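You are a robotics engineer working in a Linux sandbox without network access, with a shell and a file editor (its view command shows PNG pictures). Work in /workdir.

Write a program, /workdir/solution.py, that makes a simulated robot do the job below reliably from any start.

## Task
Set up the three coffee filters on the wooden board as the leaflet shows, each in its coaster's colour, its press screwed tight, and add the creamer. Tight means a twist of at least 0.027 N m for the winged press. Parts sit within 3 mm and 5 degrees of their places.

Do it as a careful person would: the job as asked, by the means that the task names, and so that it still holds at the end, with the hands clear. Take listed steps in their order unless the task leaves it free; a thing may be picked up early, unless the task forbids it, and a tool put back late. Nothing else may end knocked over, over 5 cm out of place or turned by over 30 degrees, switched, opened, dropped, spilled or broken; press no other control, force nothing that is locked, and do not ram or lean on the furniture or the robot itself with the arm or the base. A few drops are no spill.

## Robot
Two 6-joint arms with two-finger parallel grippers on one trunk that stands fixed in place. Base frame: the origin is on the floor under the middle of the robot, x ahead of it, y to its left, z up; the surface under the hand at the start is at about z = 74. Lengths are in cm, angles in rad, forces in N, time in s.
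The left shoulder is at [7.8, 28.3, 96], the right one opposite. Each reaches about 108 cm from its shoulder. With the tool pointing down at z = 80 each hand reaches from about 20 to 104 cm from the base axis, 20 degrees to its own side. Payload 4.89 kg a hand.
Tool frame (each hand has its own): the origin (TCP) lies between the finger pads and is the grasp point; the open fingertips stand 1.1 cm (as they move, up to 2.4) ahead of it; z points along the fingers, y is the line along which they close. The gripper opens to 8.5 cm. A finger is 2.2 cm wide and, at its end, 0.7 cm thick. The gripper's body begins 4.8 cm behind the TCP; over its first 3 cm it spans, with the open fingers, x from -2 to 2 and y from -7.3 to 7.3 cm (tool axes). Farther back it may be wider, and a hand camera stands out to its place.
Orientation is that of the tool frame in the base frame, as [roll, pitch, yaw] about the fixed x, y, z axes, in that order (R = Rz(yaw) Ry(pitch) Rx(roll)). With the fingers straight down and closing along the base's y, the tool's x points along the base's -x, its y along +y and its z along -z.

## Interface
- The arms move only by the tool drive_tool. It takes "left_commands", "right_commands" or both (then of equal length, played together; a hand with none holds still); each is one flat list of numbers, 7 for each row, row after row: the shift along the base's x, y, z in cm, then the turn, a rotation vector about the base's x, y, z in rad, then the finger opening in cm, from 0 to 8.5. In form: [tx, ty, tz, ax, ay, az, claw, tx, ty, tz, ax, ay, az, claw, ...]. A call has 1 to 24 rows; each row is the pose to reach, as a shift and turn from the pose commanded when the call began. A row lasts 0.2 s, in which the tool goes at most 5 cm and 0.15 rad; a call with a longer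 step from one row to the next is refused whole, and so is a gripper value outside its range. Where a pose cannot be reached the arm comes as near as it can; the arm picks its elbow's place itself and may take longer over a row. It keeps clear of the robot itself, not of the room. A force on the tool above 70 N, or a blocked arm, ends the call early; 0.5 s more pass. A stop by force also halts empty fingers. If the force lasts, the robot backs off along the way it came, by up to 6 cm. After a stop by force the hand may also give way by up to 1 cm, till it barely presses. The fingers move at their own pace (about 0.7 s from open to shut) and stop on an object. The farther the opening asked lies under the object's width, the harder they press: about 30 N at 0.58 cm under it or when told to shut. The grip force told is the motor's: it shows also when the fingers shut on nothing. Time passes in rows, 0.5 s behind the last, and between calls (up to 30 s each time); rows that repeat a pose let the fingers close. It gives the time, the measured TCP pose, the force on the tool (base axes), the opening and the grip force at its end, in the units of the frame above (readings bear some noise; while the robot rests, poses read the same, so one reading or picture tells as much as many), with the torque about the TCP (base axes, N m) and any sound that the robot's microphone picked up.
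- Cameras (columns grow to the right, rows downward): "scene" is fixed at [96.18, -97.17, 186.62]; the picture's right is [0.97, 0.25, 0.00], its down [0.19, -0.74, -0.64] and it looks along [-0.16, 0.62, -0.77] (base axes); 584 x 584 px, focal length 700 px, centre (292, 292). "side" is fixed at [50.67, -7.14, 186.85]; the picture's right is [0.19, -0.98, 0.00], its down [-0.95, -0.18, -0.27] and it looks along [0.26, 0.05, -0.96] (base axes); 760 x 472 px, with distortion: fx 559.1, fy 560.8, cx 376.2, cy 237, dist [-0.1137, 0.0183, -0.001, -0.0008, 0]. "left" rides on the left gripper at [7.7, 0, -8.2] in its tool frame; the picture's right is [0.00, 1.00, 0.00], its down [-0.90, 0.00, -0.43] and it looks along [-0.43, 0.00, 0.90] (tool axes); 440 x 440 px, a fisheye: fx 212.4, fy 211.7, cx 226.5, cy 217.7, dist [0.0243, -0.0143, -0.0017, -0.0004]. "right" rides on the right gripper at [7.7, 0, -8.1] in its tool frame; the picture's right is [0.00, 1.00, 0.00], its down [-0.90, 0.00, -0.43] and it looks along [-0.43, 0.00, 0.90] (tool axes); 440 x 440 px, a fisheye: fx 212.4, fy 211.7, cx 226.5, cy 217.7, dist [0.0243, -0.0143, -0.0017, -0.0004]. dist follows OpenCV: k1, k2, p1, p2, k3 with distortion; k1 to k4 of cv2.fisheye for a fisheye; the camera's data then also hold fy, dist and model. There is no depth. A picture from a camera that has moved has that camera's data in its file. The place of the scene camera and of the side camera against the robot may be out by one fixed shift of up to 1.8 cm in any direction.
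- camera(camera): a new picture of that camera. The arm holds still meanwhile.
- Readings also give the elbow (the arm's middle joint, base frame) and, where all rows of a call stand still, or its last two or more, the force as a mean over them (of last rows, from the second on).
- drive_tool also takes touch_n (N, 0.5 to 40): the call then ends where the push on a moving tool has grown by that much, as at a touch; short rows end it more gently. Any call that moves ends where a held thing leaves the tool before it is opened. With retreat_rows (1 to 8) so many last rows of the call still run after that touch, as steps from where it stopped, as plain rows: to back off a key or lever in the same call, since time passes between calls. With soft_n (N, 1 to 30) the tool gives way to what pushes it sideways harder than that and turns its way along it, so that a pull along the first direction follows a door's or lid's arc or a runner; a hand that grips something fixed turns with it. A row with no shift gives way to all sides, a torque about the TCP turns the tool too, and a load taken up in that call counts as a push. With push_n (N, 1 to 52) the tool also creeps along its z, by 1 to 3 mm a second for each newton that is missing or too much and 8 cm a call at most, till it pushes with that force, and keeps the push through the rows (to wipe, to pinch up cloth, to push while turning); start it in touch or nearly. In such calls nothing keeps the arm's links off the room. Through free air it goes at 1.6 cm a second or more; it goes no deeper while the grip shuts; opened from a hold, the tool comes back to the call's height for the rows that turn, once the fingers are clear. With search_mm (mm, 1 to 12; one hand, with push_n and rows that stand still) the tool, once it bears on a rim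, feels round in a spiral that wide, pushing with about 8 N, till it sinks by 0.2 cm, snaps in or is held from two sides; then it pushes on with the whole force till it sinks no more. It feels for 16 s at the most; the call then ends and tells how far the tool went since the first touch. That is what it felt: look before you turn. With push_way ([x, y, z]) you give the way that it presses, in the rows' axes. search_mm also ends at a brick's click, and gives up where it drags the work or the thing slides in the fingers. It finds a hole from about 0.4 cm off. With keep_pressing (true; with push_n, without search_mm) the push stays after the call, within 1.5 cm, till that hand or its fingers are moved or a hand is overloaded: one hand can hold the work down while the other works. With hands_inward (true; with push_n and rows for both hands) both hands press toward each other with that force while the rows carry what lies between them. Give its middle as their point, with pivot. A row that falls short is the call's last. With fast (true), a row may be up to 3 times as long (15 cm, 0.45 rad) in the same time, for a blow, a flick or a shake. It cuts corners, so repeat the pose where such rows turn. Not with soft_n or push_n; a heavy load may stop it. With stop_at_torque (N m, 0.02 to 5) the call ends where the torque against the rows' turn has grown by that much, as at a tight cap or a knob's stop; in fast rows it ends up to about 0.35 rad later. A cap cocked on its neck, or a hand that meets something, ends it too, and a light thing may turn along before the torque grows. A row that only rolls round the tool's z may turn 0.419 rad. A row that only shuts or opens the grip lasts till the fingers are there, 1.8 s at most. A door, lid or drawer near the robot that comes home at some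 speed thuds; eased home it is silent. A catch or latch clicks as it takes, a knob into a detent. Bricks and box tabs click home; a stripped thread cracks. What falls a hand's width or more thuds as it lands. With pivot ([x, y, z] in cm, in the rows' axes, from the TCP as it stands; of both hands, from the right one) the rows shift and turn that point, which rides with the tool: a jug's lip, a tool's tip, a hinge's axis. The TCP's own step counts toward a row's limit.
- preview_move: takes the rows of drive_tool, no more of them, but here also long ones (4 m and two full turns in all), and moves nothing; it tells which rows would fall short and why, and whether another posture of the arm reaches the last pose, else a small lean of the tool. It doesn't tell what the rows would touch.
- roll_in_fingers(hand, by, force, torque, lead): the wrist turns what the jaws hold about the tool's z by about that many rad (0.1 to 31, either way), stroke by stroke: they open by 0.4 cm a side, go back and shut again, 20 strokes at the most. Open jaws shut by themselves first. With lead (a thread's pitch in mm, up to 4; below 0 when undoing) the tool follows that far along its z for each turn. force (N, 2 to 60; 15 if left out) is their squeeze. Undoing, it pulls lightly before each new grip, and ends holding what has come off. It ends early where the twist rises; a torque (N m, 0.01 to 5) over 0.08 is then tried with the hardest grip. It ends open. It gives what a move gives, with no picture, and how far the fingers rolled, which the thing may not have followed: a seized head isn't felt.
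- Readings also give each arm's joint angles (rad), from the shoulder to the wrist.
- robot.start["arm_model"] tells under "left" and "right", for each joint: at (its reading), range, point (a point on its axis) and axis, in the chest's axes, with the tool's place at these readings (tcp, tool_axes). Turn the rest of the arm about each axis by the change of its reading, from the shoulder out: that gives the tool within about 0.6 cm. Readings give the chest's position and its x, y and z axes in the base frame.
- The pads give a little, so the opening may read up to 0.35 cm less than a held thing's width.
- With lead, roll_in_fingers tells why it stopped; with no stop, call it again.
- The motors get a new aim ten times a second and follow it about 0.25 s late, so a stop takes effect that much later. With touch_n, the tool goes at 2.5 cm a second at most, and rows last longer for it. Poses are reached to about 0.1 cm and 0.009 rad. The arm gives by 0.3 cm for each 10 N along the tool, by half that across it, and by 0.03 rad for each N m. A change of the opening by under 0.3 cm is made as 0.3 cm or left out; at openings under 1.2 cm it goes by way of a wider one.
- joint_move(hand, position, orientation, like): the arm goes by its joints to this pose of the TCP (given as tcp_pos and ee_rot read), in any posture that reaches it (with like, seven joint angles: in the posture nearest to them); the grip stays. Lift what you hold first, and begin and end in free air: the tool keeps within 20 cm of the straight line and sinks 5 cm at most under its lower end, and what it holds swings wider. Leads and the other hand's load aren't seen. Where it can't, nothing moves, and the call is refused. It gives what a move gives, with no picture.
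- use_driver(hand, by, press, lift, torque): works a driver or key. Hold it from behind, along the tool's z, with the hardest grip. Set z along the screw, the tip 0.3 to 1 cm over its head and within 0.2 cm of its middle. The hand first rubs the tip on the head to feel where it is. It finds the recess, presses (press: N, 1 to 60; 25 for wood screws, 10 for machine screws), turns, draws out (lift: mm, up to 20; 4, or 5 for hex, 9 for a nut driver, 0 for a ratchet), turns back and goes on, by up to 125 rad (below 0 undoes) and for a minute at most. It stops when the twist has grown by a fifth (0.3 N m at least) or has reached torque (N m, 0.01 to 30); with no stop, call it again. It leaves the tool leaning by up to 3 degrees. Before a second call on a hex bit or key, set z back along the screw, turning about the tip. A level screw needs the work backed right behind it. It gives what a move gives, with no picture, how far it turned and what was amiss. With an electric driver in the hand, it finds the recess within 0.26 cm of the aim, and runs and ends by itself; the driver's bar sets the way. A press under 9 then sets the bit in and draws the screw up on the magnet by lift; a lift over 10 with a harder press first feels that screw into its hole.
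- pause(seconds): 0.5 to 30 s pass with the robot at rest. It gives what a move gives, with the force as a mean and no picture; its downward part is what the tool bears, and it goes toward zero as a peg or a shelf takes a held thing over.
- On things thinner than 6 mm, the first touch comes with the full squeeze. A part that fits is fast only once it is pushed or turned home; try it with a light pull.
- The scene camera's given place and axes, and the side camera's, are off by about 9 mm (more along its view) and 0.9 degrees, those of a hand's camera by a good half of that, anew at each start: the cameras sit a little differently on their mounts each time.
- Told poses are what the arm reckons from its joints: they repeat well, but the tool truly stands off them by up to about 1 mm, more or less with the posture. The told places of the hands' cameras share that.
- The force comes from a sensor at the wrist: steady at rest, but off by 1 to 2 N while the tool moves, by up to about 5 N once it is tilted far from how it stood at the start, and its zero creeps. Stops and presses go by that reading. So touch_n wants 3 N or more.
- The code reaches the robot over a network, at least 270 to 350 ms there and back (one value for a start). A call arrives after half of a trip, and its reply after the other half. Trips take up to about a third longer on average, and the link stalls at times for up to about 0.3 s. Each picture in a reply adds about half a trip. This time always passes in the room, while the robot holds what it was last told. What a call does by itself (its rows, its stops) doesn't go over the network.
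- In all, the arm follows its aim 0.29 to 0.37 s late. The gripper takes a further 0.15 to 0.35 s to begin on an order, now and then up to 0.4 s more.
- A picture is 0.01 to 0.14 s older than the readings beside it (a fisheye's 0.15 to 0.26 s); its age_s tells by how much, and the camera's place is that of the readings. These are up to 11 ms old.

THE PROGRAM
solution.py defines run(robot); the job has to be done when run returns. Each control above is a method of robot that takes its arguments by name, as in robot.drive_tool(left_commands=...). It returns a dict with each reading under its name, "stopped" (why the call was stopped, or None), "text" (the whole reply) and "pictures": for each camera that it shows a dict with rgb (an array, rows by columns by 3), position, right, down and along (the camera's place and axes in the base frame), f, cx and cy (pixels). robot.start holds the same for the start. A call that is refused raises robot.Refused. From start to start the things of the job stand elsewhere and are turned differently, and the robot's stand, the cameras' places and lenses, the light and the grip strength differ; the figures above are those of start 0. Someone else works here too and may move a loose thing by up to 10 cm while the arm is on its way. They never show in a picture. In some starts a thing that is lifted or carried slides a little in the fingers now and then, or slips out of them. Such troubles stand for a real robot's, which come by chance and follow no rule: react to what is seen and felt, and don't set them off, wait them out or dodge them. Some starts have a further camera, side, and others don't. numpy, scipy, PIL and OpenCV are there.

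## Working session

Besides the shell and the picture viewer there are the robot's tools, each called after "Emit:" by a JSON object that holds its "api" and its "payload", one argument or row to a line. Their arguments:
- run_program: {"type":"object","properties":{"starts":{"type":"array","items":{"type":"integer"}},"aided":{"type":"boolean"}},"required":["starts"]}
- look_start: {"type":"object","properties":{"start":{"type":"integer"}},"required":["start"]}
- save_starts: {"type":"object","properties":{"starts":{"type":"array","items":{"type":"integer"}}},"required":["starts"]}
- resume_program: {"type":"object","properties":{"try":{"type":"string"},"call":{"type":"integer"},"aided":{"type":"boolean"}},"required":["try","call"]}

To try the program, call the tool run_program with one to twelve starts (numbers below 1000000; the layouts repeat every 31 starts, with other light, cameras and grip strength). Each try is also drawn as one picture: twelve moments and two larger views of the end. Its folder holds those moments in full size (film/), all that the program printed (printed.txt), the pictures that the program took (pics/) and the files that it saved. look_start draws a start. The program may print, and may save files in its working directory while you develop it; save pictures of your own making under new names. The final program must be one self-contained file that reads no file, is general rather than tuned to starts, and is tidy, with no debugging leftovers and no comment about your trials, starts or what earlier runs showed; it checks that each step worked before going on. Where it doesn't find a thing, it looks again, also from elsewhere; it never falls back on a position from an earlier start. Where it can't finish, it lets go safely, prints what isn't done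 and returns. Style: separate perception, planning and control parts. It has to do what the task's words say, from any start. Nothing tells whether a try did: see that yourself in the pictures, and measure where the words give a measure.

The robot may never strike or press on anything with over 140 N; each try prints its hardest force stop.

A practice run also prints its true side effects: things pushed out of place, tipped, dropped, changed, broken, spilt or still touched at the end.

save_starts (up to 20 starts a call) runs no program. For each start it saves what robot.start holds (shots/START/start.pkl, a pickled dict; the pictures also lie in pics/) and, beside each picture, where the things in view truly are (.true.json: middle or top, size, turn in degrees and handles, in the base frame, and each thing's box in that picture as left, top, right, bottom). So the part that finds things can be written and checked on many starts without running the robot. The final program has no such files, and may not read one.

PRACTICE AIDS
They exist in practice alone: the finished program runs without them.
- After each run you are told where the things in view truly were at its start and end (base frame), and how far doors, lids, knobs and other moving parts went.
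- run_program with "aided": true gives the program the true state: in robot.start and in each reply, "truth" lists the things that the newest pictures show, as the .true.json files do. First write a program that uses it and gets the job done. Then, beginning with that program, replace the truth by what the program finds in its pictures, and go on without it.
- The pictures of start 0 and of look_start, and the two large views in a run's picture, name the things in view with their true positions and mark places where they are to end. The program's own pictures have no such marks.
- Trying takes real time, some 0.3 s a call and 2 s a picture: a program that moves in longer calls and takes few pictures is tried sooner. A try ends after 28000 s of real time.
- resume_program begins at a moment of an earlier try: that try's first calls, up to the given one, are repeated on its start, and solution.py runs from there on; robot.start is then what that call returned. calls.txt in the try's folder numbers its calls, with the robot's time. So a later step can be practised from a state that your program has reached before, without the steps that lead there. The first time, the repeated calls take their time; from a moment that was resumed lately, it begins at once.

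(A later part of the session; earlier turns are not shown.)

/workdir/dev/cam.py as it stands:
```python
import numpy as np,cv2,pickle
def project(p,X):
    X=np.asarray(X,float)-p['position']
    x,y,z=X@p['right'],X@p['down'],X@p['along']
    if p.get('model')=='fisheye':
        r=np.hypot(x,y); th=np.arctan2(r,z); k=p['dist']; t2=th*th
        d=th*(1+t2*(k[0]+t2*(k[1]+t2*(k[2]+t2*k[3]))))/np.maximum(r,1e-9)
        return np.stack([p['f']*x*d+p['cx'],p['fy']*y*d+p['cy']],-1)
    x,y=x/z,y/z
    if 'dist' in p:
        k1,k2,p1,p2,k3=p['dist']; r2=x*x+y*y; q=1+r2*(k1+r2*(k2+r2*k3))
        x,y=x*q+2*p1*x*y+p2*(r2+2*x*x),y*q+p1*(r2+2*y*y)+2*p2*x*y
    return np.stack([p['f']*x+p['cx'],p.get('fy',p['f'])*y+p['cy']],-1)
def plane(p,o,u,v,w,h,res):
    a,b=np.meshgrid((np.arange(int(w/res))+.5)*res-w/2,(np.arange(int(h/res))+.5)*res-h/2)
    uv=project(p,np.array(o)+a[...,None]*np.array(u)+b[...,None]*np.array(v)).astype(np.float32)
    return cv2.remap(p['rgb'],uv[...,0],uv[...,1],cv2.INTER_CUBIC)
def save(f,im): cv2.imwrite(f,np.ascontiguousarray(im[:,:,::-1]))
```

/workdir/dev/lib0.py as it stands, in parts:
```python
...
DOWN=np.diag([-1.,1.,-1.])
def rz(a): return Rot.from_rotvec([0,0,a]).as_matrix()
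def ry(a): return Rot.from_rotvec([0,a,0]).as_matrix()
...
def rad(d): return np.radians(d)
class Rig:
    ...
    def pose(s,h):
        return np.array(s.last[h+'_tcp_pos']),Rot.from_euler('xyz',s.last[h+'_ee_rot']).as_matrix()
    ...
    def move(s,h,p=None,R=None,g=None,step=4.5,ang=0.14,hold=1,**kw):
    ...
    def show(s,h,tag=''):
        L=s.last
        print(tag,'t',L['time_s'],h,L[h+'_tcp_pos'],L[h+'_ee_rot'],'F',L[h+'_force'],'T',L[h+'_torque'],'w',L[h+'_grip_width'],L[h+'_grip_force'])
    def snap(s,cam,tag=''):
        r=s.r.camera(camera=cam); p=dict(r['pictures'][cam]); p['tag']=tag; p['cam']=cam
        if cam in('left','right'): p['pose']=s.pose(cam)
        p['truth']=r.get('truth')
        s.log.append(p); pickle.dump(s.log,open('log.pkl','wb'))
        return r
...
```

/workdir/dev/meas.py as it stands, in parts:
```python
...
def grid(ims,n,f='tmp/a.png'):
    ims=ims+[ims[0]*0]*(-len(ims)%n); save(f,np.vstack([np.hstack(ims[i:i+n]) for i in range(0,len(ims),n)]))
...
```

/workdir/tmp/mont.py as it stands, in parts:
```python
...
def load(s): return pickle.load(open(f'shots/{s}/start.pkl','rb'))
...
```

View /workdir/tmp/a.png

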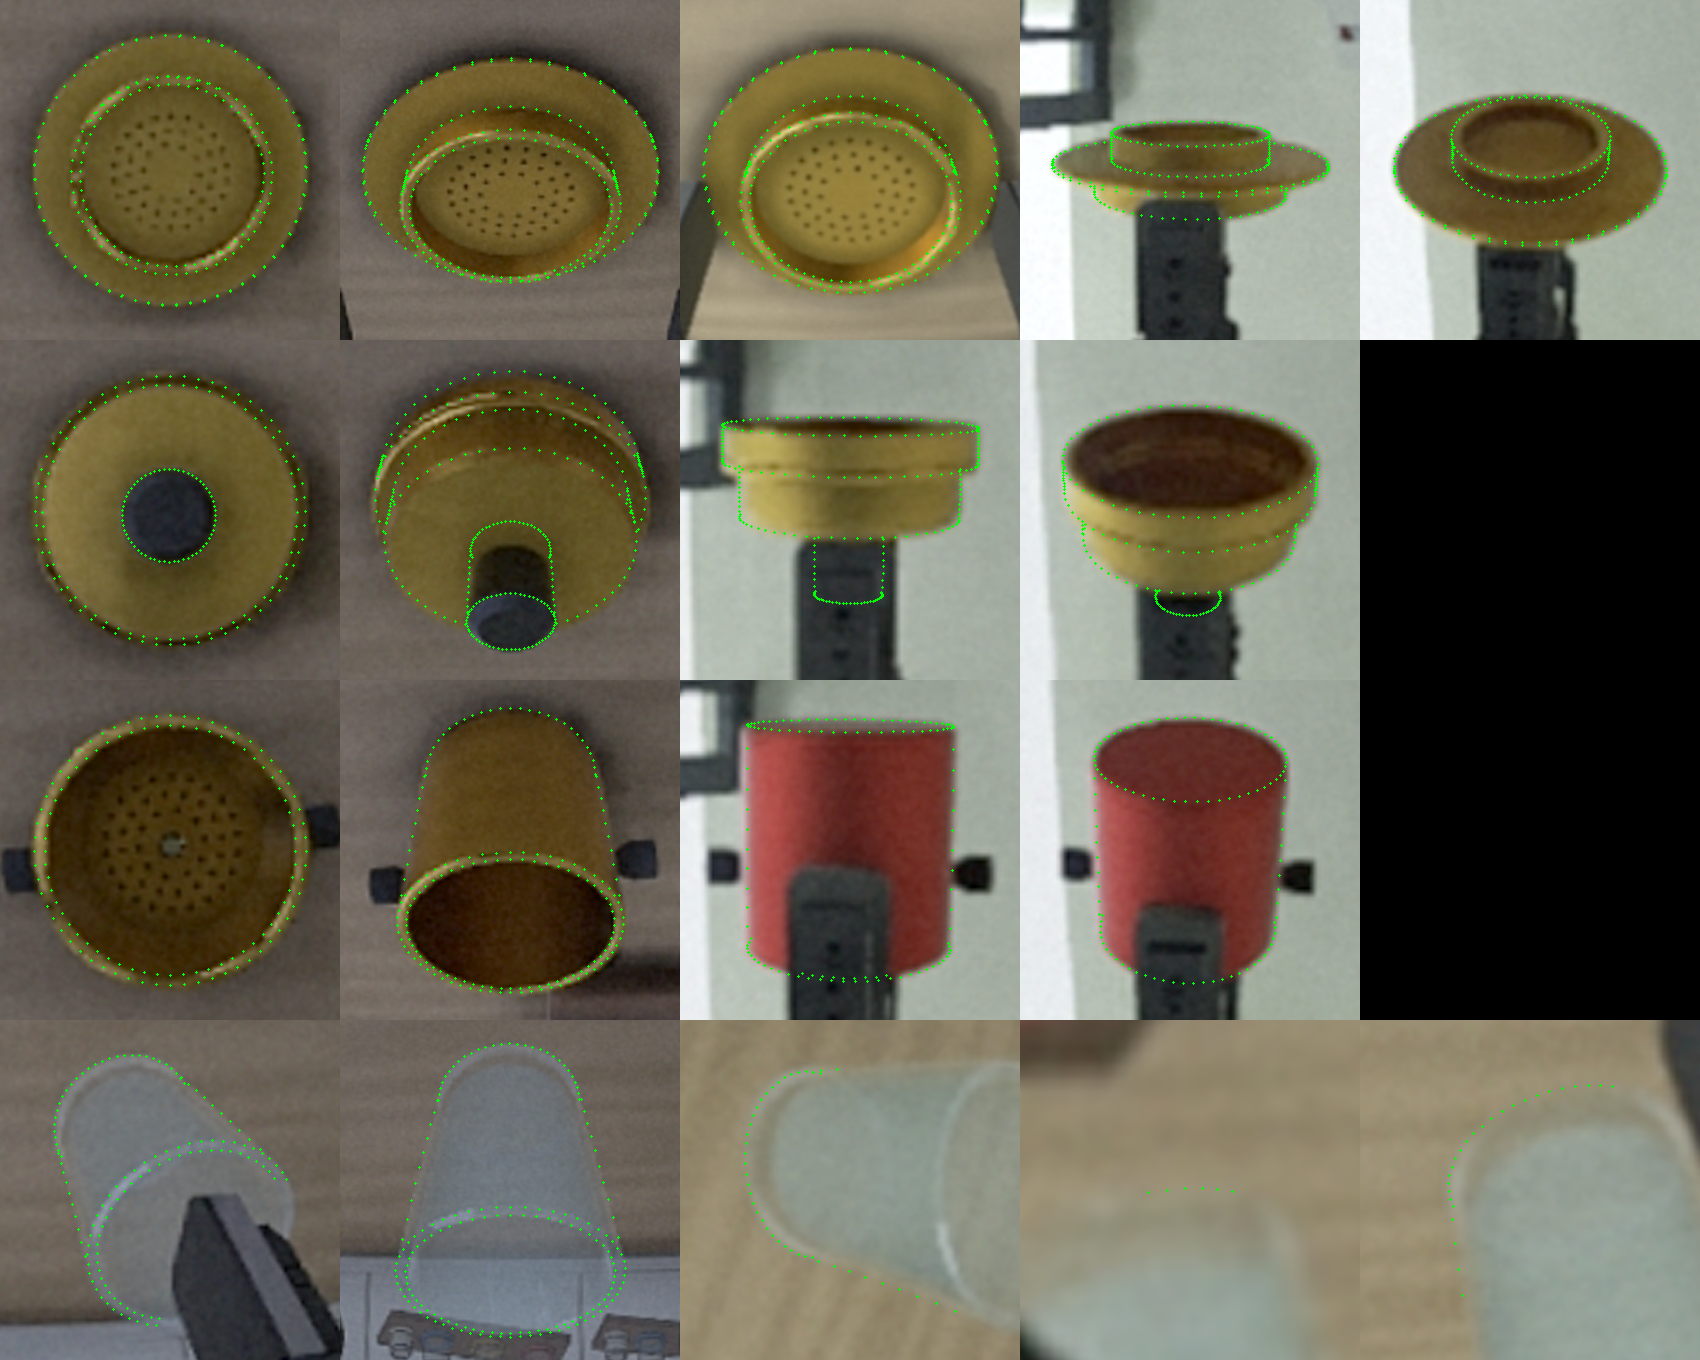

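```bash
cd /workdir; sed -i 's/np.arange(int(w\/res))/np.arange(round(w\/res))/; s/np.arange(int(h\/res))/np.arange(round(h\/res))/' dev/cam.py; rm -f tmp/a.png; python3 dev/m3.py && echo ok
```

```text
ok
```

View /workdir/tmp/a.png

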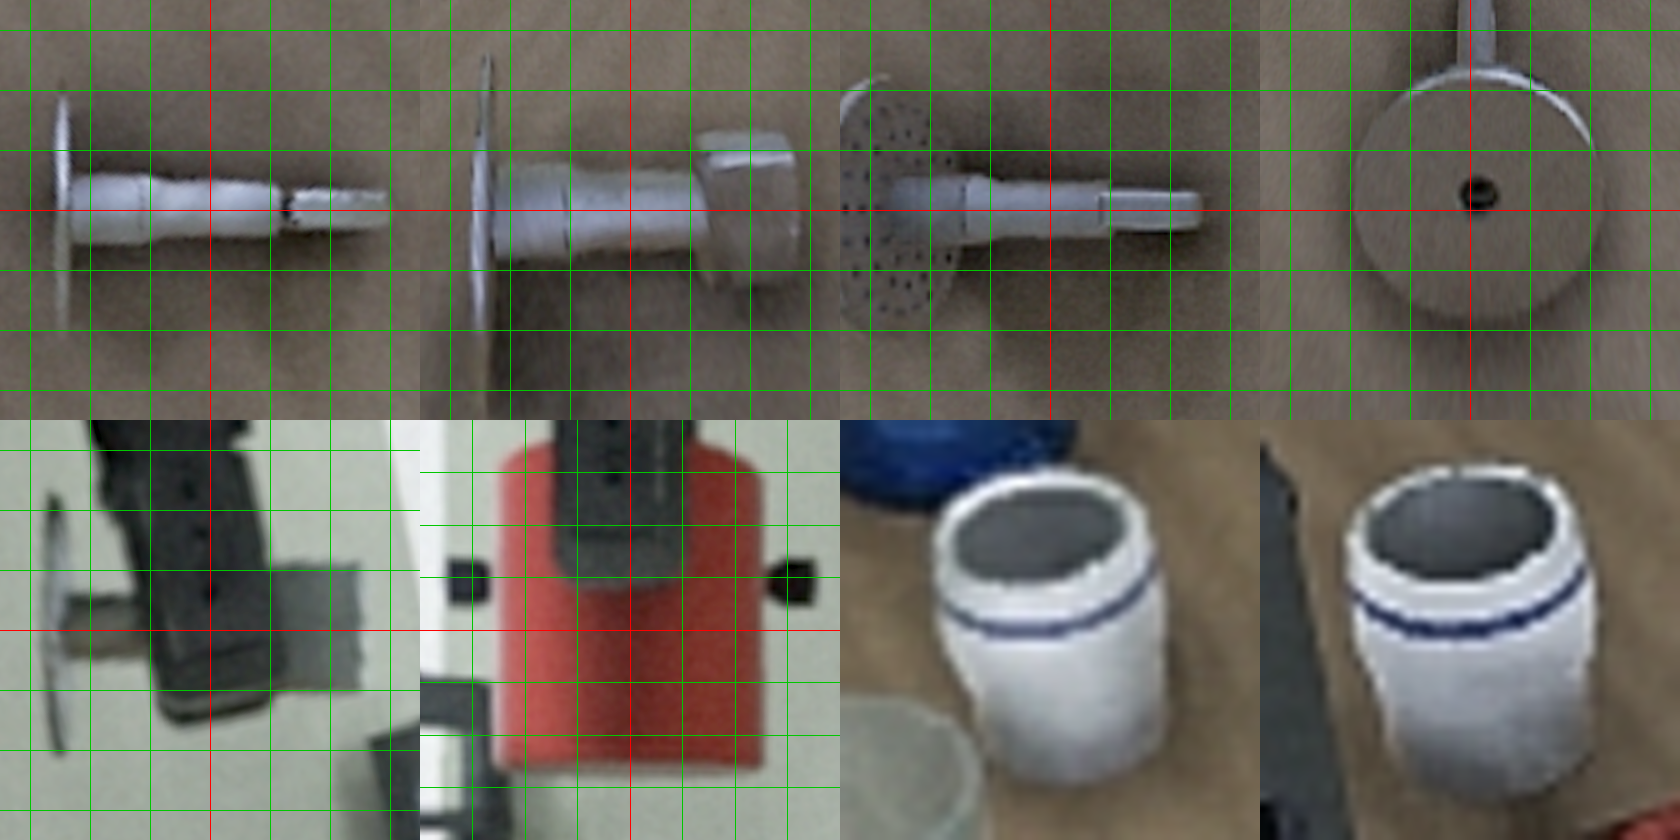

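```bash
cd /workdir; cat >> dev/lib0.py <<'E'
def tipof(w):
    s=0.641-(8.5-w)/2/5.7
    return 1.11+5.8*(np.sqrt(1-s*s)-0.7675)
def tr(g,name,near,cam='side'):
    T=g.r.camera(camera=cam)['truth']; T=[t for t in T if name in t['name']]
    if not T: print('TRUTH none',name); return None
    t=min(T,key=lambda t:np.linalg.norm(np.array(t['centre'][:2])-near[:2])); print('TRUTH',t['name'],t['centre'],t['yaw'],t['tilt'],t['foot_top_z']); return t
E
cat > dev/e4.py <<'E'
def pp(g,h,c,zt,w,R1,dst,zs,R2,name,op):
    # zt: fingertip height over the part's foot; zs: expected seat height of the foot
    p=np.array([*c,74+zt+tipof(w)])
    g.move(h,p+[0,0,14],R1,g=op,hold=0); g.move(h,p); g.move(h,g=0,hold=0); g.show(h,name+' grip')
    g.move(h,[*c,max(p[2]+6,zs+zt+5)],hold=0)
    q=np.array([*dst,zs+zt+tipof(w)])
    g.move(h,q+[0,0,3],R2); g.snap(h,'over '+name); g.move(h,q+[0,0,1.5],hold=0)
    g.move(h,q+[0,0,-1],step=.25,touch_n=3); g.show(h,name+' touch'); print('   foot z',g.pose(h)[0][2]-zt-tipof(w))
    g.move(h,g=op,hold=0); g.move(h,q+[0,0,7]); tr(g,name,dst,h); g.snap(h,'placed '+name)
def run(robot):
    g=Rig(robot)
    g.move('right',[55,-25,105],DOWN)
    pp(g,'left',[61.4,35.9],5.2,5.65,DOWN,[73,5],75.8,DOWN,'glass',7.5)
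    g.move('left',[55,32,100],DOWN)
    pp(g,'right',[58.1,2.0],1.15,5.8,DOWN,[73,5],82.5,DOWN,'gold drip',7.5)
    g.move('right',[60,-20,98],DOWN)
    pp(g,'right',[62.6,-36.2],3.2,5.05,rz(rad(-50))@DOWN,[73,5],83.45,rz(rad(-90))@DOWN,'gold brew',6.5)
    h='right'; g.move(h,[60,-20,98],DOWN)
    R=rz(rad(-77))@DOWN
    g.move(h,[71.8,-41.7,90],R,g=3.5); g.move(h,[71.8,-41.7,77]); g.move(h,g=0,hold=0); g.move(h,[71.8,-41.7,88])
    g.move(h,[60,-16,88],rz(rad(90))@DOWN); g.move(h,[60,-16,77.05]); g.move(h,g=3.5,hold=0); g.move(h,[60,-16,88])
    t=tr(g,'press',[60,-16],h)
    y=rad(t['yaw']); a=np.array([np.cos(y)*np.cos(rad(12)),np.sin(y)*np.cos(rad(12)),-np.sin(rad(12))]); c=np.array(t['centre'])
    R=rz(y)@ry(rad(50))@DOWN
    p=c+a*(2.0-2.6)-R[:,2]*2.43
    g.move(h,p-R[:,2]*6,R); g.snap(h,'pre stem'); g.move(h,p); g.move(h,g=0,hold=0); g.show(h,'stem'); g.move(h,p+[0,0,8]); g.snap(h,'held stem')
    R2=rz(y)@ry(rad(-52))@DOWN; q=np.array([60,-5,76.0])-R2[:,2]*2.43
    g.move(h,q+[0,0,8],R2); g.move(h,q+[0,0,1]); g.move(h,q+[0,0,-1],step=.25,touch_n=3); g.show(h,'stand'); print(q)
    g.move(h,g=3.5,hold=0); g.move(h,q-R2[:,2]*6); g.snap(h,'stood'); g.move(h,[60,-5,88],rz(y)@DOWN)
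    t=tr(g,'press',[60,-5],h); g.snap(h,'stood')
    yw=(t['yaw']+90)%180-90; c=t['centre']
    g.move(h,[c[0],c[1],84],rz(rad(yw))@DOWN,g=2); g.snap(h,'pre wing'); g.move(h,[c[0],c[1],74+4+2.43]); g.move(h,g=0,hold=0); g.show(h,'wing')
    g.move(h,[c[0],c[1],98]); g.snap(h,'held wing'); tr(g,'press',c,h)
    t=tr(g,'gold brew',[73,5],'scene'); c=t['centre']
    g.move(h,[c[0]+7,c[1],98],DOWN); g.snap(h,'cup target')
    g.move(h,[c[0],c[1],98],rz(rad(150))@DOWN); g.snap(h,'over cup')
    g.move(h,[c[0],c[1],94.5]); g.snap(h,'over cup')
    g.move(h,[c[0],c[1],89],step=.25,touch_n=3); g.show(h,'post'); print('disc z',g.pose(h)[0][2]-6.43); g.snap(h,'in cup'); tr(g,'press',c,h)
E
cat dev/lib0.py dev/e4.py > solution.py
```

```text
(no output)
```

Emit:
{"api": "run_program", "payload": {
  "starts": [9],
  "aided": true
}}

```text
start 9: the program ran to its end; ended at 134 s after 81 calls; force stops 0; side effects: none; picture: runs/007_start9/film.png
truly, at the start (base frame, cm): short glass middle [86.5, 24.3, 77.8], turned 172.0 degrees; red drip plate middle [87.1, -1.8, 74.9], turned -92.0 degrees; red brewing cup middle [73.7, -25.6, 76.7], turned -46.0 degrees; red phin lid middle [74.6, 38.2, 75.9], turned -68.0 degrees; short glass middle [91.6, 53.5, 77.8], turned 145.0 degrees; gold drip plate middle [58.1, 2.0, 74.9], turned 132.0 degrees; gold brewing cup middle [62.6, -36.2, 76.7], turned -50.0 degrees; gold phin lid middle [58.7, 16.2, 75.9], turned 1.0 degrees; short glass middle [61.4, 35.9, 77.8], turned 24.0 degrees; blue drip plate middle [90.5, 13.7, 74.9], turned 140.0 degrees; blue brewing cup middle [91.8, -25.0, 76.7], turned -122.0 degrees; blue phin lid middle [95.6, 41.5, 75.9], turned -9.0 degrees; china creamer middle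 [79.5, 47.9, 76.5], turned -108.0 degrees; winged press middle [90.0, -11.2, 75.6], turned 41.0 degrees; winged press middle [83.2, -21.5, 75.6], turned 51.0 degrees; winged press middle [71.8, -41.7, 75.6], turned -77.0 degrees
truly, at the end (base frame, cm): short glass middle [86.5, 24.3, 77.8], turned 172.0 degrees; red drip plate middle [87.1, -1.8, 74.9], turned -92.0 degrees; red brewing cup middle [73.7, -25.6, 76.7], turned -46.0 degrees; red phin lid middle [74.6, 38.2, 75.9], turned -68.0 degrees; short glass middle [91.6, 53.5, 77.8], turned 145.0 degrees; gold drip plate middle [73.0, 5.0, 83.6], turned 127.0 degrees; gold brewing cup middle [73.0, 4.9, 86.3], turned -96.0 degrees; gold phin lid middle [58.7, 16.2, 75.9], turned 1.0 degrees; short glass middle [73.0, 5.1, 79.6], turned 24.0 degrees; blue drip plate middle [90.5, 13.7, 74.9], turned 140.0 degrees; blue brewing cup middle [91.8, -25.0, 76.7], turned -122.0 degrees; blue phin lid middle [95.6, 41.5, 75.9], turned -9.0 degrees; china creamer middle [79.5, 47.9, 76.5], turned -108.0 degrees; winged press middle [90.0, -11.2, 75.6], turned 41.0 degrees; winged press middle [83.2, -21.5, 75.6], turned 51.0 degrees; winged press middle [57.1, -54.9, 75.6], turned 80.0 degrees
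glass grip t 7.3 left [61.42, 35.85, 81.18] [-3.14, 0.0, 3.14] F [-1.2, 0.2, 1.8] T [-0.05, -0.15, 0.01] w 5.64 39.5
STOP stopped in row 9 (left hand): the force on the tool changed by as much as was asked; the commanded pose now lies on the row's line, as far along as the tool got
glass touch t 15.4 left [73.0, 5.03, 82.99] [-3.14, 0.0, 3.14] F [-1.2, 0.3, 1.0] T [-0.05, -0.16, 0.01] w 5.64 39.0
   foot z 75.7932340680704
TRUTH short glass [73.0, 5.1, 79.6] 24.0 0 [75.8, 83.3]
gold drip grip t 28.6 right [58.15, 1.97, 77.14] [-3.141, 0.002, 3.141] F [0.2, 0.0, 0.1] T [-0.02, 0.02, -0.03] w 5.8 39.6
STOP stopped in row 8 (right hand): the force on the tool changed by as much as was asked; the commanded pose now lies on the row's line, as far along as the tool got
gold drip touch t 36.1 right [73.04, 5.03, 85.76] [-3.141, 0.002, 3.141] F [-0.1, -0.1, 0.8] T [-0.03, -0.05, -0.01] w 5.72 38.0
   foot z 82.64630243859476
TRUTH gold drip plate [73.0, 5.0, 83.6] 127.0 0 [82.6, 84.5]
gold brew grip t 49.5 right [62.62, -36.13, 79.31] [3.14, -0.007, 2.269] F [0.1, -0.1, 0.1] T [0.0, 0.04, 0.02] w 5.07 40.3
STOP stopped in row 8 (right hand): the force on the tool changed by as much as was asked; the commanded pose now lies on the row's line, as far along as the tool got
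gold brew touch t 58.1 right [73.05, 5.03, 88.87] [-3.137, 0.0, 1.578] F [-1.0, -0.3, 0.6] T [0.01, -0.16, 0.0] w 5.07 38.5
   foot z 83.55362045356628
TRUTH gold brewing cup [73.0, 4.9, 86.3] -96.0 0 [83.6, 89.1]
STOP stopped in row 1 (right hand): the held thing left the tool; the commanded pose is now the measured one
TRUTH winged press [83.2, -21.5, 75.6] 51.0 102 [73.0, 78.2]
stem t 89.3 right [81.34, -18.23, 80.72] [3.075, -0.651, -2.042] F [0.6, -1.0, -1.1] T [0.06, 0.13, -0.05] w 0.0 31.8
stand t 100.7 right [58.84, -6.55, 76.53] [-3.138, 0.904, -2.248] F [0.7, 5.0, 2.8] T [-0.72, 0.28, -0.39] w 0.0 32.2
[58.7949357  -6.48813048 77.49605739]
TRUTH winged press [83.2, -21.5, 75.6] 51.0 102 [73.0, 78.2]
wing t 113.6 right [83.19, -21.5, 80.46] [-3.14, -0.002, -2.252] F [-0.3, 0.2, 0.0] T [-0.04, -0.03, 0.0] w 0.0 31.8
TRUTH winged press [83.2, -21.5, 75.6] 51.0 102 [73.0, 78.2]
TRUTH gold brewing cup [73.0, 4.9, 86.3] -96.0 0 [83.6, 89.1]
post t 132.6 right [73.02, 4.9, 89.05] [3.138, -0.002, -0.518] F [-0.4, -0.3, 0.1] T [0.03, -0.05, 0.0] w 0.0 32.1
disc z 82.62
TRUTH winged press [90.0, -11.2, 75.6] 41.0 102 [73.0, 78.2]
```

```bash
cd /workdir; sed -n 34,50p runs/007_start9/calls.txt | tr '\n' ';'; ls runs/007_start9/film; python3 - <<'E'
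import sys; sys.path.insert(0,'dev')
from meas import *
L=pickle.load(open('runs/007_start9/log.pkl','rb'))
print([p['tag'] for p in L])
ims=[cv2.resize(p['rgb'][60:380,66:386],(400,400)) for p in L[:6]]
import glob
F=sorted(glob.glob('runs/007_start9/film/*.png')); ims+=[cv2.resize(cv2.imread(f)[:,:,::-1],(400,400)) for f in F[5:7]]
grid(ims,4)
E
```

```text
34 55.7 s drive_tool;35 58.1 s drive_tool;36 59.5 s drive_tool;37 61.1 s drive_tool;38 61.4 s camera;39 61.8 s camera;40 65.5 s drive_tool;41 68.6 s drive_tool;42 70.3 s drive_tool;43 72.0 s drive_tool;44 73.8 s drive_tool;45 79.1 s drive_tool;46 80.1 s drive_tool;47 81.8 s drive_tool;48 83.1 s drive_tool;49 83.4 s camera;50 86.2 s drive_tool;00_0s.png
01_11s.png
02_22s.png
03_36s.png
04_50s.png
05_61s.png
06_79s.png
07_91s.png
08_104s.png
09_116s.png
10_125s.png
11_134s.png
['over glass', 'placed glass', 'over gold drip', 'placed gold drip', 'over gold brew', 'placed gold brew', 'pre stem', 'held stem', 'stood', 'stood', 'pre wing', 'held wing', 'cup target', 'over cup', 'over cup', 'in cup']
```

View /workdir/tmp/a.png

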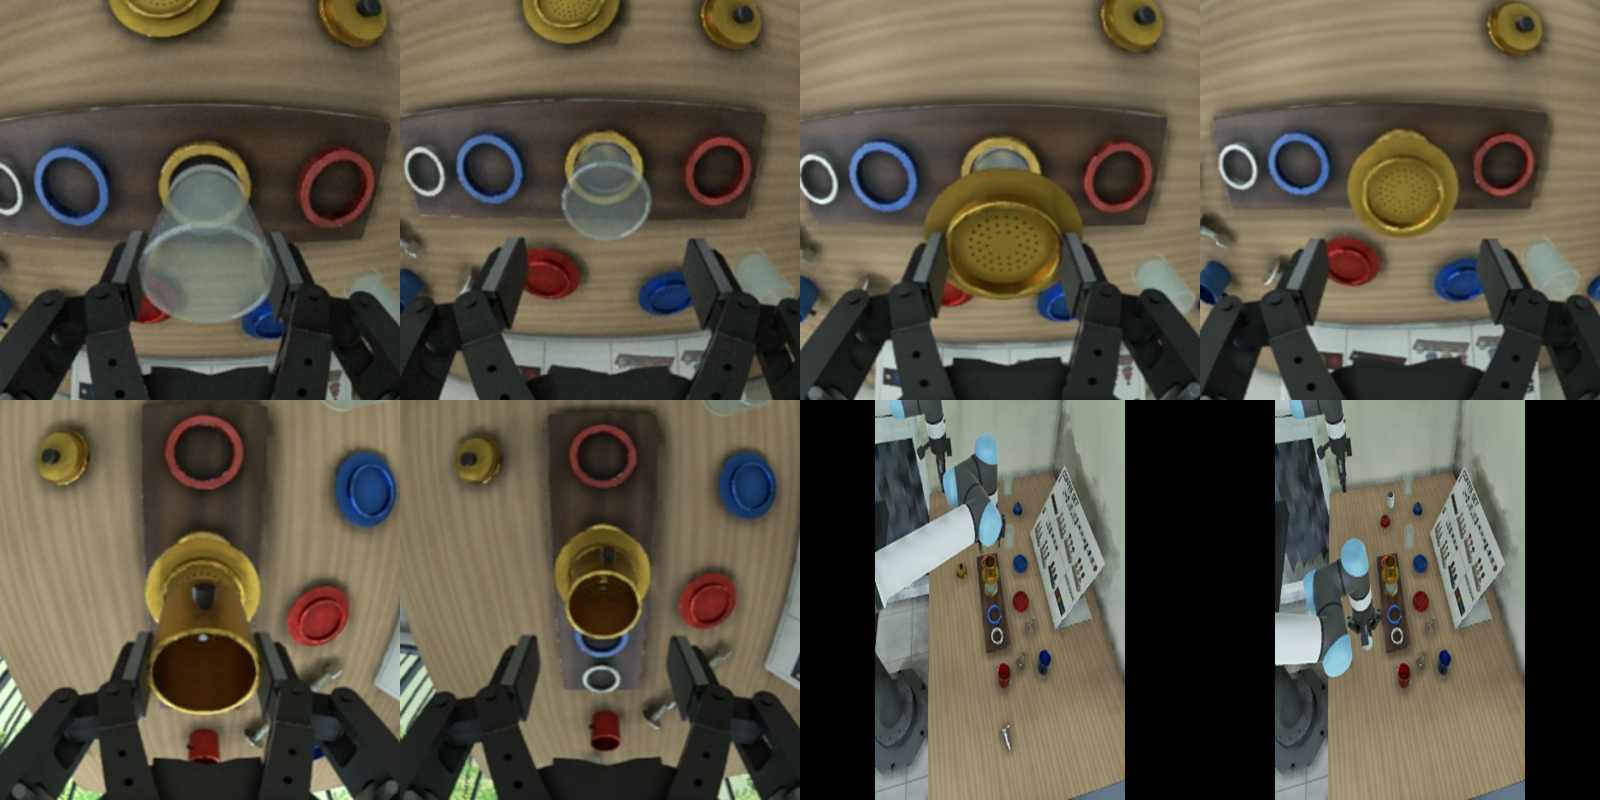

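```bash
cd /workdir; cat > dev/e5.py <<'E'
def run(robot):
    g=Rig(robot); h='right'; g.grip[h]=0
    g.show(h); g.snap(h,'a'); tr(g,'press',[60,-16],h)
    r=g.move(h,[60,-16,77.05]); print(r['text'][:1200])
    for k in range(4):
        g.snap(h,'b'); tr(g,'press',[60,-30],'scene')
E
cat dev/lib0.py dev/e5.py > solution.py
```

```text
(no output)
```

Emit:
{"api": "resume_program", "payload": {
  "try": "007_start9",
  "call": 45,
  "aided": true
}}

```text
start 9: the program ran to its end; ended at 85 s after 11 calls; force stops 0; side effects: none; picture: runs/008_start9/film.png
truly, at the start (base frame, cm): short glass middle [86.5, 24.3, 77.8], turned 172.0 degrees; red drip plate middle [87.1, -1.8, 74.9], turned -92.0 degrees; red brewing cup middle [73.7, -25.6, 76.7], turned -46.0 degrees; red phin lid middle [74.6, 38.2, 75.9], turned -68.0 degrees; short glass middle [91.6, 53.5, 77.8], turned 145.0 degrees; gold drip plate middle [58.1, 2.0, 74.9], turned 132.0 degrees; gold brewing cup middle [62.6, -36.2, 76.7], turned -50.0 degrees; gold phin lid middle [58.7, 16.2, 75.9], turned 1.0 degrees; short glass middle [61.4, 35.9, 77.8], turned 24.0 degrees; blue drip plate middle [90.5, 13.7, 74.9], turned 140.0 degrees; blue brewing cup middle [91.8, -25.0, 76.7], turned -122.0 degrees; blue phin lid middle [95.6, 41.5, 75.9], turned -9.0 degrees; china creamer middle [79.5, 47.9, 76.5], turned -108.0 degrees; winged press middle [90.0, -11.2, 75.6], turned 41.0 degrees; winged press middle [83.2, -21.5, 75.6], turned 51.0 degrees; winged press middle [71.8, -41.7, 75.6], turned -77.0 degrees
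truly, at the end (base frame, cm): short glass middle [86.5, 24.3, 77.8], turned 172.0 degrees; red drip plate middle [87.1, -1.8, 74.9], turned -92.0 degrees; red brewing cup middle [73.7, -25.6, 76.7], turned -46.0 degrees; red phin lid middle [74.6, 38.2, 75.9], turned -68.0 degrees; short glass middle [91.6, 53.5, 77.8], turned 145.0 degrees; gold drip plate middle [73.0, 5.0, 83.6], turned 127.0 degrees; gold brewing cup middle [73.0, 4.9, 86.3], turned -96.0 degrees; gold phin lid middle [58.7, 16.2, 75.9], turned 1.0 degrees; short glass middle [73.0, 5.1, 79.6], turned 24.0 degrees; blue drip plate middle [90.5, 13.7, 74.9], turned 140.0 degrees; blue brewing cup middle [91.8, -25.0, 76.7], turned -122.0 degrees; blue phin lid middle [95.6, 41.5, 75.9], turned -9.0 degrees; china creamer middle [79.5, 47.9, 76.5], turned -108.0 degrees; winged press middle [90.0, -11.2, 75.6], turned 41.0 degrees; winged press middle [83.2, -21.5, 75.6], turned 51.0 degrees; winged press middle [57.1, -54.9, 75.6], turned 80.0 degrees
 t 79.1 right [59.98, -15.99, 87.94] [-3.14, 0.0, -1.571] F [-0.7, -0.5, -0.1] T [0.06, -0.1, -0.03] w 1.12 0.8
TRUTH winged press [83.2, -21.5, 75.6] 51.0 102 [73.0, 78.2]
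STOP stopped in row 1 (right hand): the held thing left the tool; the commanded pose is now the measured one
time_s: 81.1
left_tcp_pos: [55.01, 31.95, 99.99]
left_ee_rot: [3.138, 0.0, -3.134]
left_force: [-1.1, 0.9, 1.1]
left_torque: [-0.12, -0.15, 0.01]
left_grip_width: 7.51
left_grip_force: 0.1
left_joint angles: [-0.068, 0.04, 0.0, 1.904, 1.944, 1.574, -0.061]
left_elbow: [7.7, 41.39, 138.5]
right_tcp_pos: [59.97, -15.99, 87.04]
right_ee_rot: [-3.14, 0.0, -1.564]
right_force: [-0.1, 0.1, 0.2]
right_torque: [-0.03, -0.02, 0.01]
right_grip_width: 0.0
right_grip_force: 32.1
right_joint angles: [0.223, 0.415, 0.0, 1.805, 2.22, 1.571, -1.354]
right_elbow: [22.51, -37.49, 134.89]
right joints allow a turn about the tool's z of: [4.363, -1.571]
chest position: [0.03, -0.02, 95.99]
chest axes: [[1.0, 0.0, -0.0001], [0.0, 1.0, 0.0], [0.0001, 0.0, 1.0]]
stopped in row 1 (right hand): the held thing left the tool; the commanded pose is now the measured one
TRUTH winged press [83.2, -21.5, 75.6] 51.0 102 [73.0, 78.2]
TRUTH winged press [83.2, -21.5, 75.6] 51.0 102 [73.0, 78.2]
TRUTH winged press [83.2, -21.5, 75.6] 51.0 102 [73.0, 78.2]
TRUTH winged press [83.2, -21.5, 75.6] 51.0 102 [73.0, 78.2]
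```

```bash
cd /workdir; python3 - <<'E'
import sys; sys.path.insert(0,'dev')
from meas import *
L=pickle.load(open('runs/008_start9/log.pkl','rb'))
ims=[p['rgb'] for p in L[:3]]
for p in L[:3]: print([(t['centre'],t['tilt']) for t in p['truth'] if 'press' in t['name']])
grid(ims,3)
E
```

```text
[([90.0, -11.2, 75.6], 102), ([83.2, -21.5, 75.6], 102), ([60.2, -28.1, 80.2], 136)]
[([90.0, -11.2, 75.6], 102), ([83.2, -21.5, 75.6], 102), ([57.1, -54.9, 75.6], 102)]
[([90.0, -11.2, 75.6], 102), ([83.2, -21.5, 75.6], 102), ([57.1, -54.9, 75.6], 102)]
```

View /workdir/tmp/a.png

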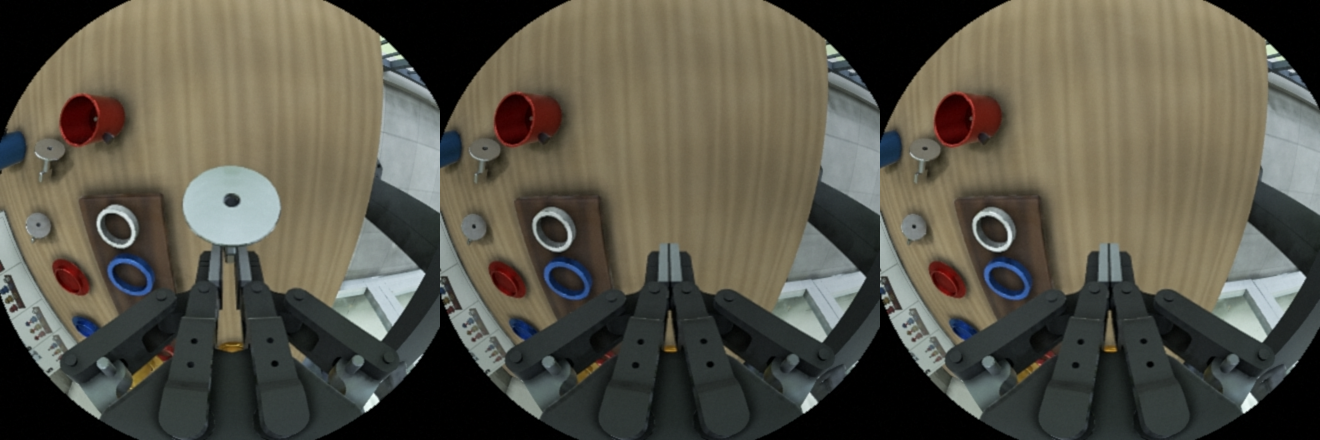

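```bash
cd /workdir; python3 - <<'E'
s=open('dev/e4.py').read()
a=s.index('    g.move(\'right\',[55,-25,105]'); b=s.index("    h='right'; g.move(h,[60,-20,98]")
s=s[:a]+s[b:]
s=s.replace("g.move(h,[71.8,-41.7,77]); g.move(h,g=0,hold=0); g.move(h,[71.8,-41.7,88])","g.move(h,[71.8,-41.7,76.8]); g.move(h,g=0,hold=0); g.move(h,[71.8,-41.7,79]); g.show(h)")
s=s.replace("g.move(h,[60,-16,88],rz(rad(90))@DOWN); g.move(h,[60,-16,77.05])","g.move(h,[60,-30,79],rz(rad(0))@DOWN,hold=0); g.show(h); g.move(h,[60,-16,79],rz(rad(90))@DOWN); g.show(h); g.move(h,[60,-16,76.85])")
s=s.replace("q=np.array([60,-5,76.0])","q=np.array([60,-14,76.0])").replace("[60,-5","[60,-14").replace("p+[0,0,8]","p+[0,0,4]").replace("q+[0,0,8]","q+[0,0,4]")
open('dev/e4b.py','w').write(s)
E
cat dev/lib0.py dev/e4b.py > solution.py
```

```text
(no output)
```

Emit:
{"api": "resume_program", "payload": {
  "try": "007_start9",
  "call": 39,
  "aided": true
}}

```text
start 9: the program ran to its end; ended at 134 s after 43 calls; force stops 0; side effects: phin press2 is still touched; picture: runs/009_start9/film.png
truly, at the start (base frame, cm): short glass middle [86.5, 24.3, 77.8], turned 172.0 degrees; red drip plate middle [87.1, -1.8, 74.9], turned -92.0 degrees; red brewing cup middle [73.7, -25.6, 76.7], turned -46.0 degrees; red phin lid middle [74.6, 38.2, 75.9], turned -68.0 degrees; short glass middle [91.6, 53.5, 77.8], turned 145.0 degrees; gold drip plate middle [58.1, 2.0, 74.9], turned 132.0 degrees; gold brewing cup middle [62.6, -36.2, 76.7], turned -50.0 degrees; gold phin lid middle [58.7, 16.2, 75.9], turned 1.0 degrees; short glass middle [61.4, 35.9, 77.8], turned 24.0 degrees; blue drip plate middle [90.5, 13.7, 74.9], turned 140.0 degrees; blue brewing cup middle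 [91.8, -25.0, 76.7], turned -122.0 degrees; blue phin lid middle [95.6, 41.5, 75.9], turned -9.0 degrees; china creamer middle [79.5, 47.9, 76.5], turned -108.0 degrees; winged press middle [90.0, -11.2, 75.6], turned 41.0 degrees; winged press middle [83.2, -21.5, 75.6], turned 51.0 degrees; winged press middle [71.8, -41.7, 75.6], turned -77.0 degrees
truly, at the end (base frame, cm): short glass middle [86.5, 24.3, 77.8], turned 172.0 degrees; red drip plate middle [87.1, -1.8, 74.9], turned -92.0 degrees; red brewing cup middle [73.7, -25.6, 76.7], turned -46.0 degrees; red phin lid middle [74.6, 38.2, 75.9], turned -68.0 degrees; short glass middle [91.6, 53.5, 77.8], turned 145.0 degrees; gold drip plate middle [73.0, 5.0, 83.6], turned 126.0 degrees; gold brewing cup middle [73.0, 4.9, 86.3], turned -97.0 degrees; gold phin lid middle [58.7, 16.2, 75.9], turned 1.0 degrees; short glass middle [73.0, 5.1, 79.6], turned 24.0 degrees; blue drip plate middle [90.5, 13.7, 74.9], turned 140.0 degrees; blue brewing cup middle [91.8, -25.0, 76.7], turned -122.0 degrees; blue phin lid middle [95.6, 41.5, 75.9], turned -9.0 degrees; china creamer middle [79.5, 47.9, 76.5], turned -108.0 degrees; winged press middle [90.0, -11.2, 75.6], turned 41.0 degrees; winged press middle [83.2, -21.5, 75.6], turned 51.0 degrees; winged press middle [73.1, 4.9, 88.4], turned 150.0 degrees
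 t 73.4 right [71.8, -41.68, 79.0] [3.14, -0.005, 1.805] F [0.4, -0.2, -0.2] T [0.02, 0.06, 0.02] w 1.12 40.1
 t 76.3 right [60.01, -29.99, 78.94] [3.14, 0.0, 3.136] F [0.0, -0.4, -0.5] T [0.08, 0.0, 0.0] w 1.12 39.6
 t 79.8 right [60.01, -15.97, 79.03] [-3.14, 0.005, -1.565] F [0.0, -0.2, -0.1] T [0.02, 0.01, -0.02] w 1.12 40.1
TRUTH winged press [59.9, -15.9, 75.6] 90.0 102 [73.0, 78.3]
stem t 91.2 right [59.89, -14.69, 77.32] [3.136, -0.874, -1.571] F [4.0, -2.1, -0.8] T [0.14, 0.41, -0.41] w 1.04 39.9
STOP stopped in row 6 (right hand): the force on the tool changed by as much as was asked; the commanded pose now lies on the row's line, as far along as the tool got
stand t 100.0 right [60.06, -15.91, 77.64] [3.142, 0.908, -1.572] F [0.2, 5.5, 3.2] T [-0.75, -0.05, -0.06] w 0.96 39.8
[ 60.         -15.91486613  77.49605739]
TRUTH winged press [60.0, -13.6, 76.6] -90.0 0 [74.0, 79.2]
wing t 116.0 right [59.91, -13.68, 80.39] [-3.136, 0.0, 1.574] F [-0.2, -0.3, -0.7] T [0.03, -0.03, 0.01] w 0.6 38.6
TRUTH winged press [60.0, -13.5, 94.2] -90.0 0 [91.6, 96.8]
TRUTH gold brewing cup [73.0, 4.9, 86.3] -96.0 0 [83.6, 89.1]
STOP stopped in row 9 (right hand): the force on the tool changed by as much as was asked; the commanded pose now lies on the row's line, as far along as the tool got
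post t 133.0 right [73.04, 4.92, 92.79] [3.14, -0.003, -0.523] F [0.5, -0.1, -0.5] T [-0.01, 0.07, -0.01] w 0.6 38.3
disc z 86.36000000000001
TRUTH winged press [73.1, 4.9, 88.4] 150.0 0 [85.8, 91.0]
```

```bash
cd /workdir; python3 - <<'E'
import sys; sys.path.insert(0,'dev')
from meas import *
L=pickle.load(open('runs/009_start9/log.pkl','rb'))
ims=[]
for p in L:
    im=cv2.resize(p['rgb'][100:360,96:356],(340,340),interpolation=cv2.INTER_CUBIC); cv2.putText(im,p['tag'],(5,20),0,0.6,(255,255,0),2); ims.append(im)
    print(p['tag'],p['pose'][0],[(t['centre'],t['tilt'],t['yaw']) for t in p['truth'] if 'press' in t['name'] and t['centre'][0]<80])
grid(ims,5)
E
tail -3 runs/009_start9/calls.txt
```

```text
pre stem [ 59.92 -10.04  81.08] [([59.9, -15.9, 75.6], 102, 90.0)]
held stem [ 59.86 -14.54  81.28] [([59.8, -15.8, 79.6], 102, 90.0)]
stood [ 59.93 -20.65  81.17] [([60.0, -13.6, 76.6], 0, -90.0)]
stood [ 60.06 -13.96  88.02] [([60.0, -13.6, 76.6], 0, -90.0)]
pre wing [ 60.01 -13.58  84.04] [([60.0, -13.6, 76.6], 0, -90.0)]
held wing [ 60.01 -13.55  98.  ] [([60.0, -13.5, 94.2], 0, -90.0)]
cup target [80.02  4.89 97.95] []
over cup [73.01  4.9  98.06] [([73.1, 4.8, 93.7], 0, 150.0)]
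over cup [73.03  4.9  94.48] [([73.1, 4.8, 90.2], 0, 150.0)]
in cup [73.04  4.92 92.79] [([73.1, 4.9, 88.4], 0, 150.0)]
80 133.0 s drive_tool
81 133.3 s camera
82 133.8 s camera
```

View /workdir/tmp/a.png

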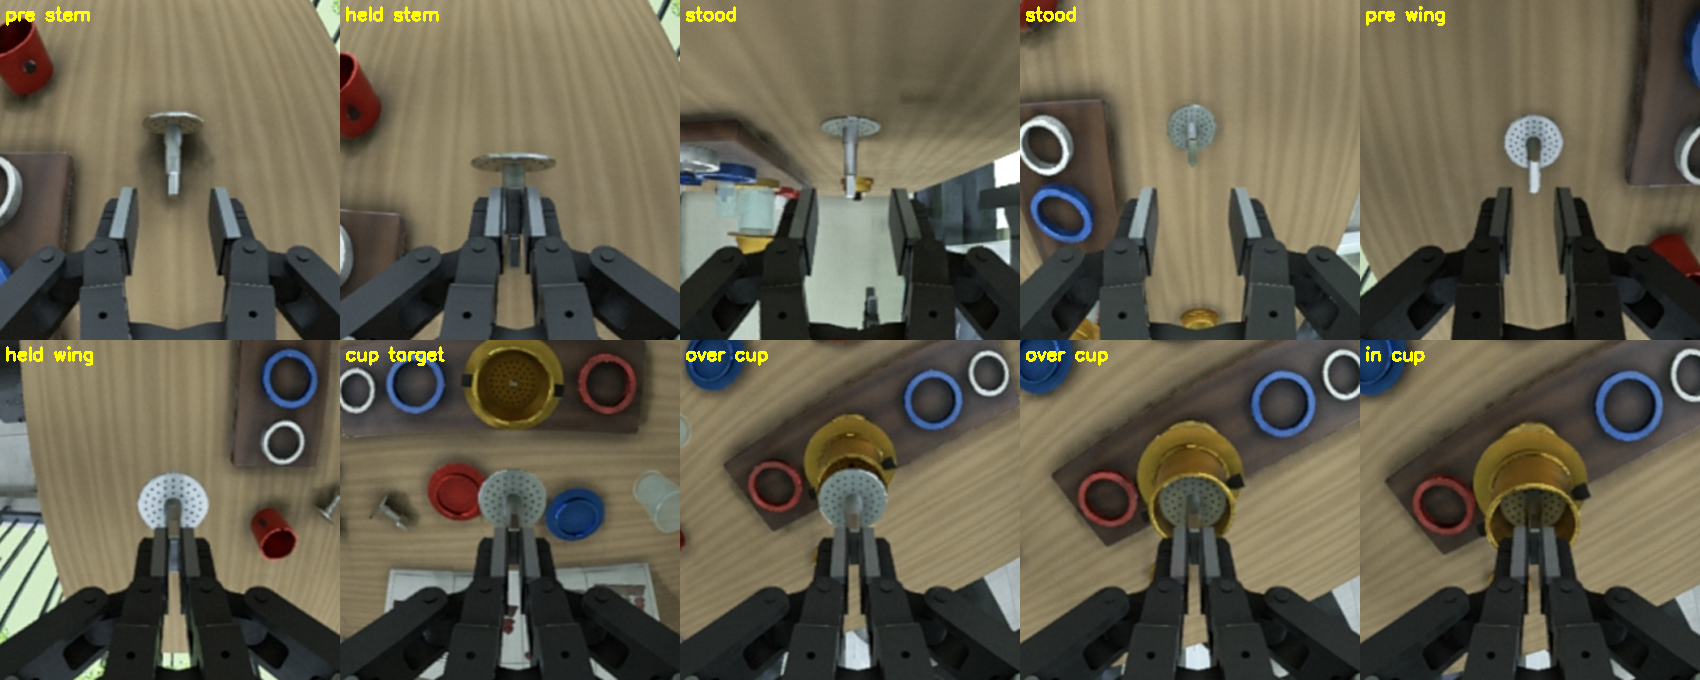

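```bash
cd /workdir; cat > dev/e6.py <<'E'
def st(g,tag):
    L=g.last; T=g.r.camera(camera='right')['truth']
    T=[t for t in T if abs(t['centre'][0]-73)<2 and abs(t['centre'][1]-5)<2]
    print(tag,L['right_tcp_pos'],round(np.degrees(L['right_ee_rot'][2])+180),'F',L['right_force'],'Tz',L['right_torque'][2],'w',L['right_grip_width'],L['stopped'] and L['stopped'][:70],[(t['name'][-5:],t['foot_top_z'][0],t['yaw'],t['tilt']) for t in T])
def run(robot):
    g=Rig(robot); h='right'; g.grip[h]=0
    c=np.array([73.04,4.92,92.2])
    g.move(h,g=1.5,hold=0); st(g,'open'); g.move(h,c); g.move(h,g=0,hold=0); st(g,'shut')
    for k in range(7):
        for j in range(2):
            rows=[[0,0,0,0,0,-np.pi/2*i/6,0] for i in range(1,7)]
            g.last=robot.drive_tool(right_commands=[float(v) for r in rows for v in r],push_n=3,stop_at_torque=0.06); st(g,'turn%d'%k)
        print(g.last['text'].split('chest axes')[1][60:]) if k==0 else 0
        p,R=g.pose(h); g.move(h,g=1.5,hold=0); g.move(h,p+[0,0,2],hold=0)
        rows=[[0,0,0,0,0,np.pi*i/8,1.5] for i in range(1,9)]
        g.last=robot.drive_tool(right_commands=[float(v) for r in rows for v in r])
        g.move(h,p); g.move(h,g=0,hold=0)
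    g.snap(h,'end')
E
cat dev/lib0.py dev/e6.py > solution.py
```

```text
(no output)
```

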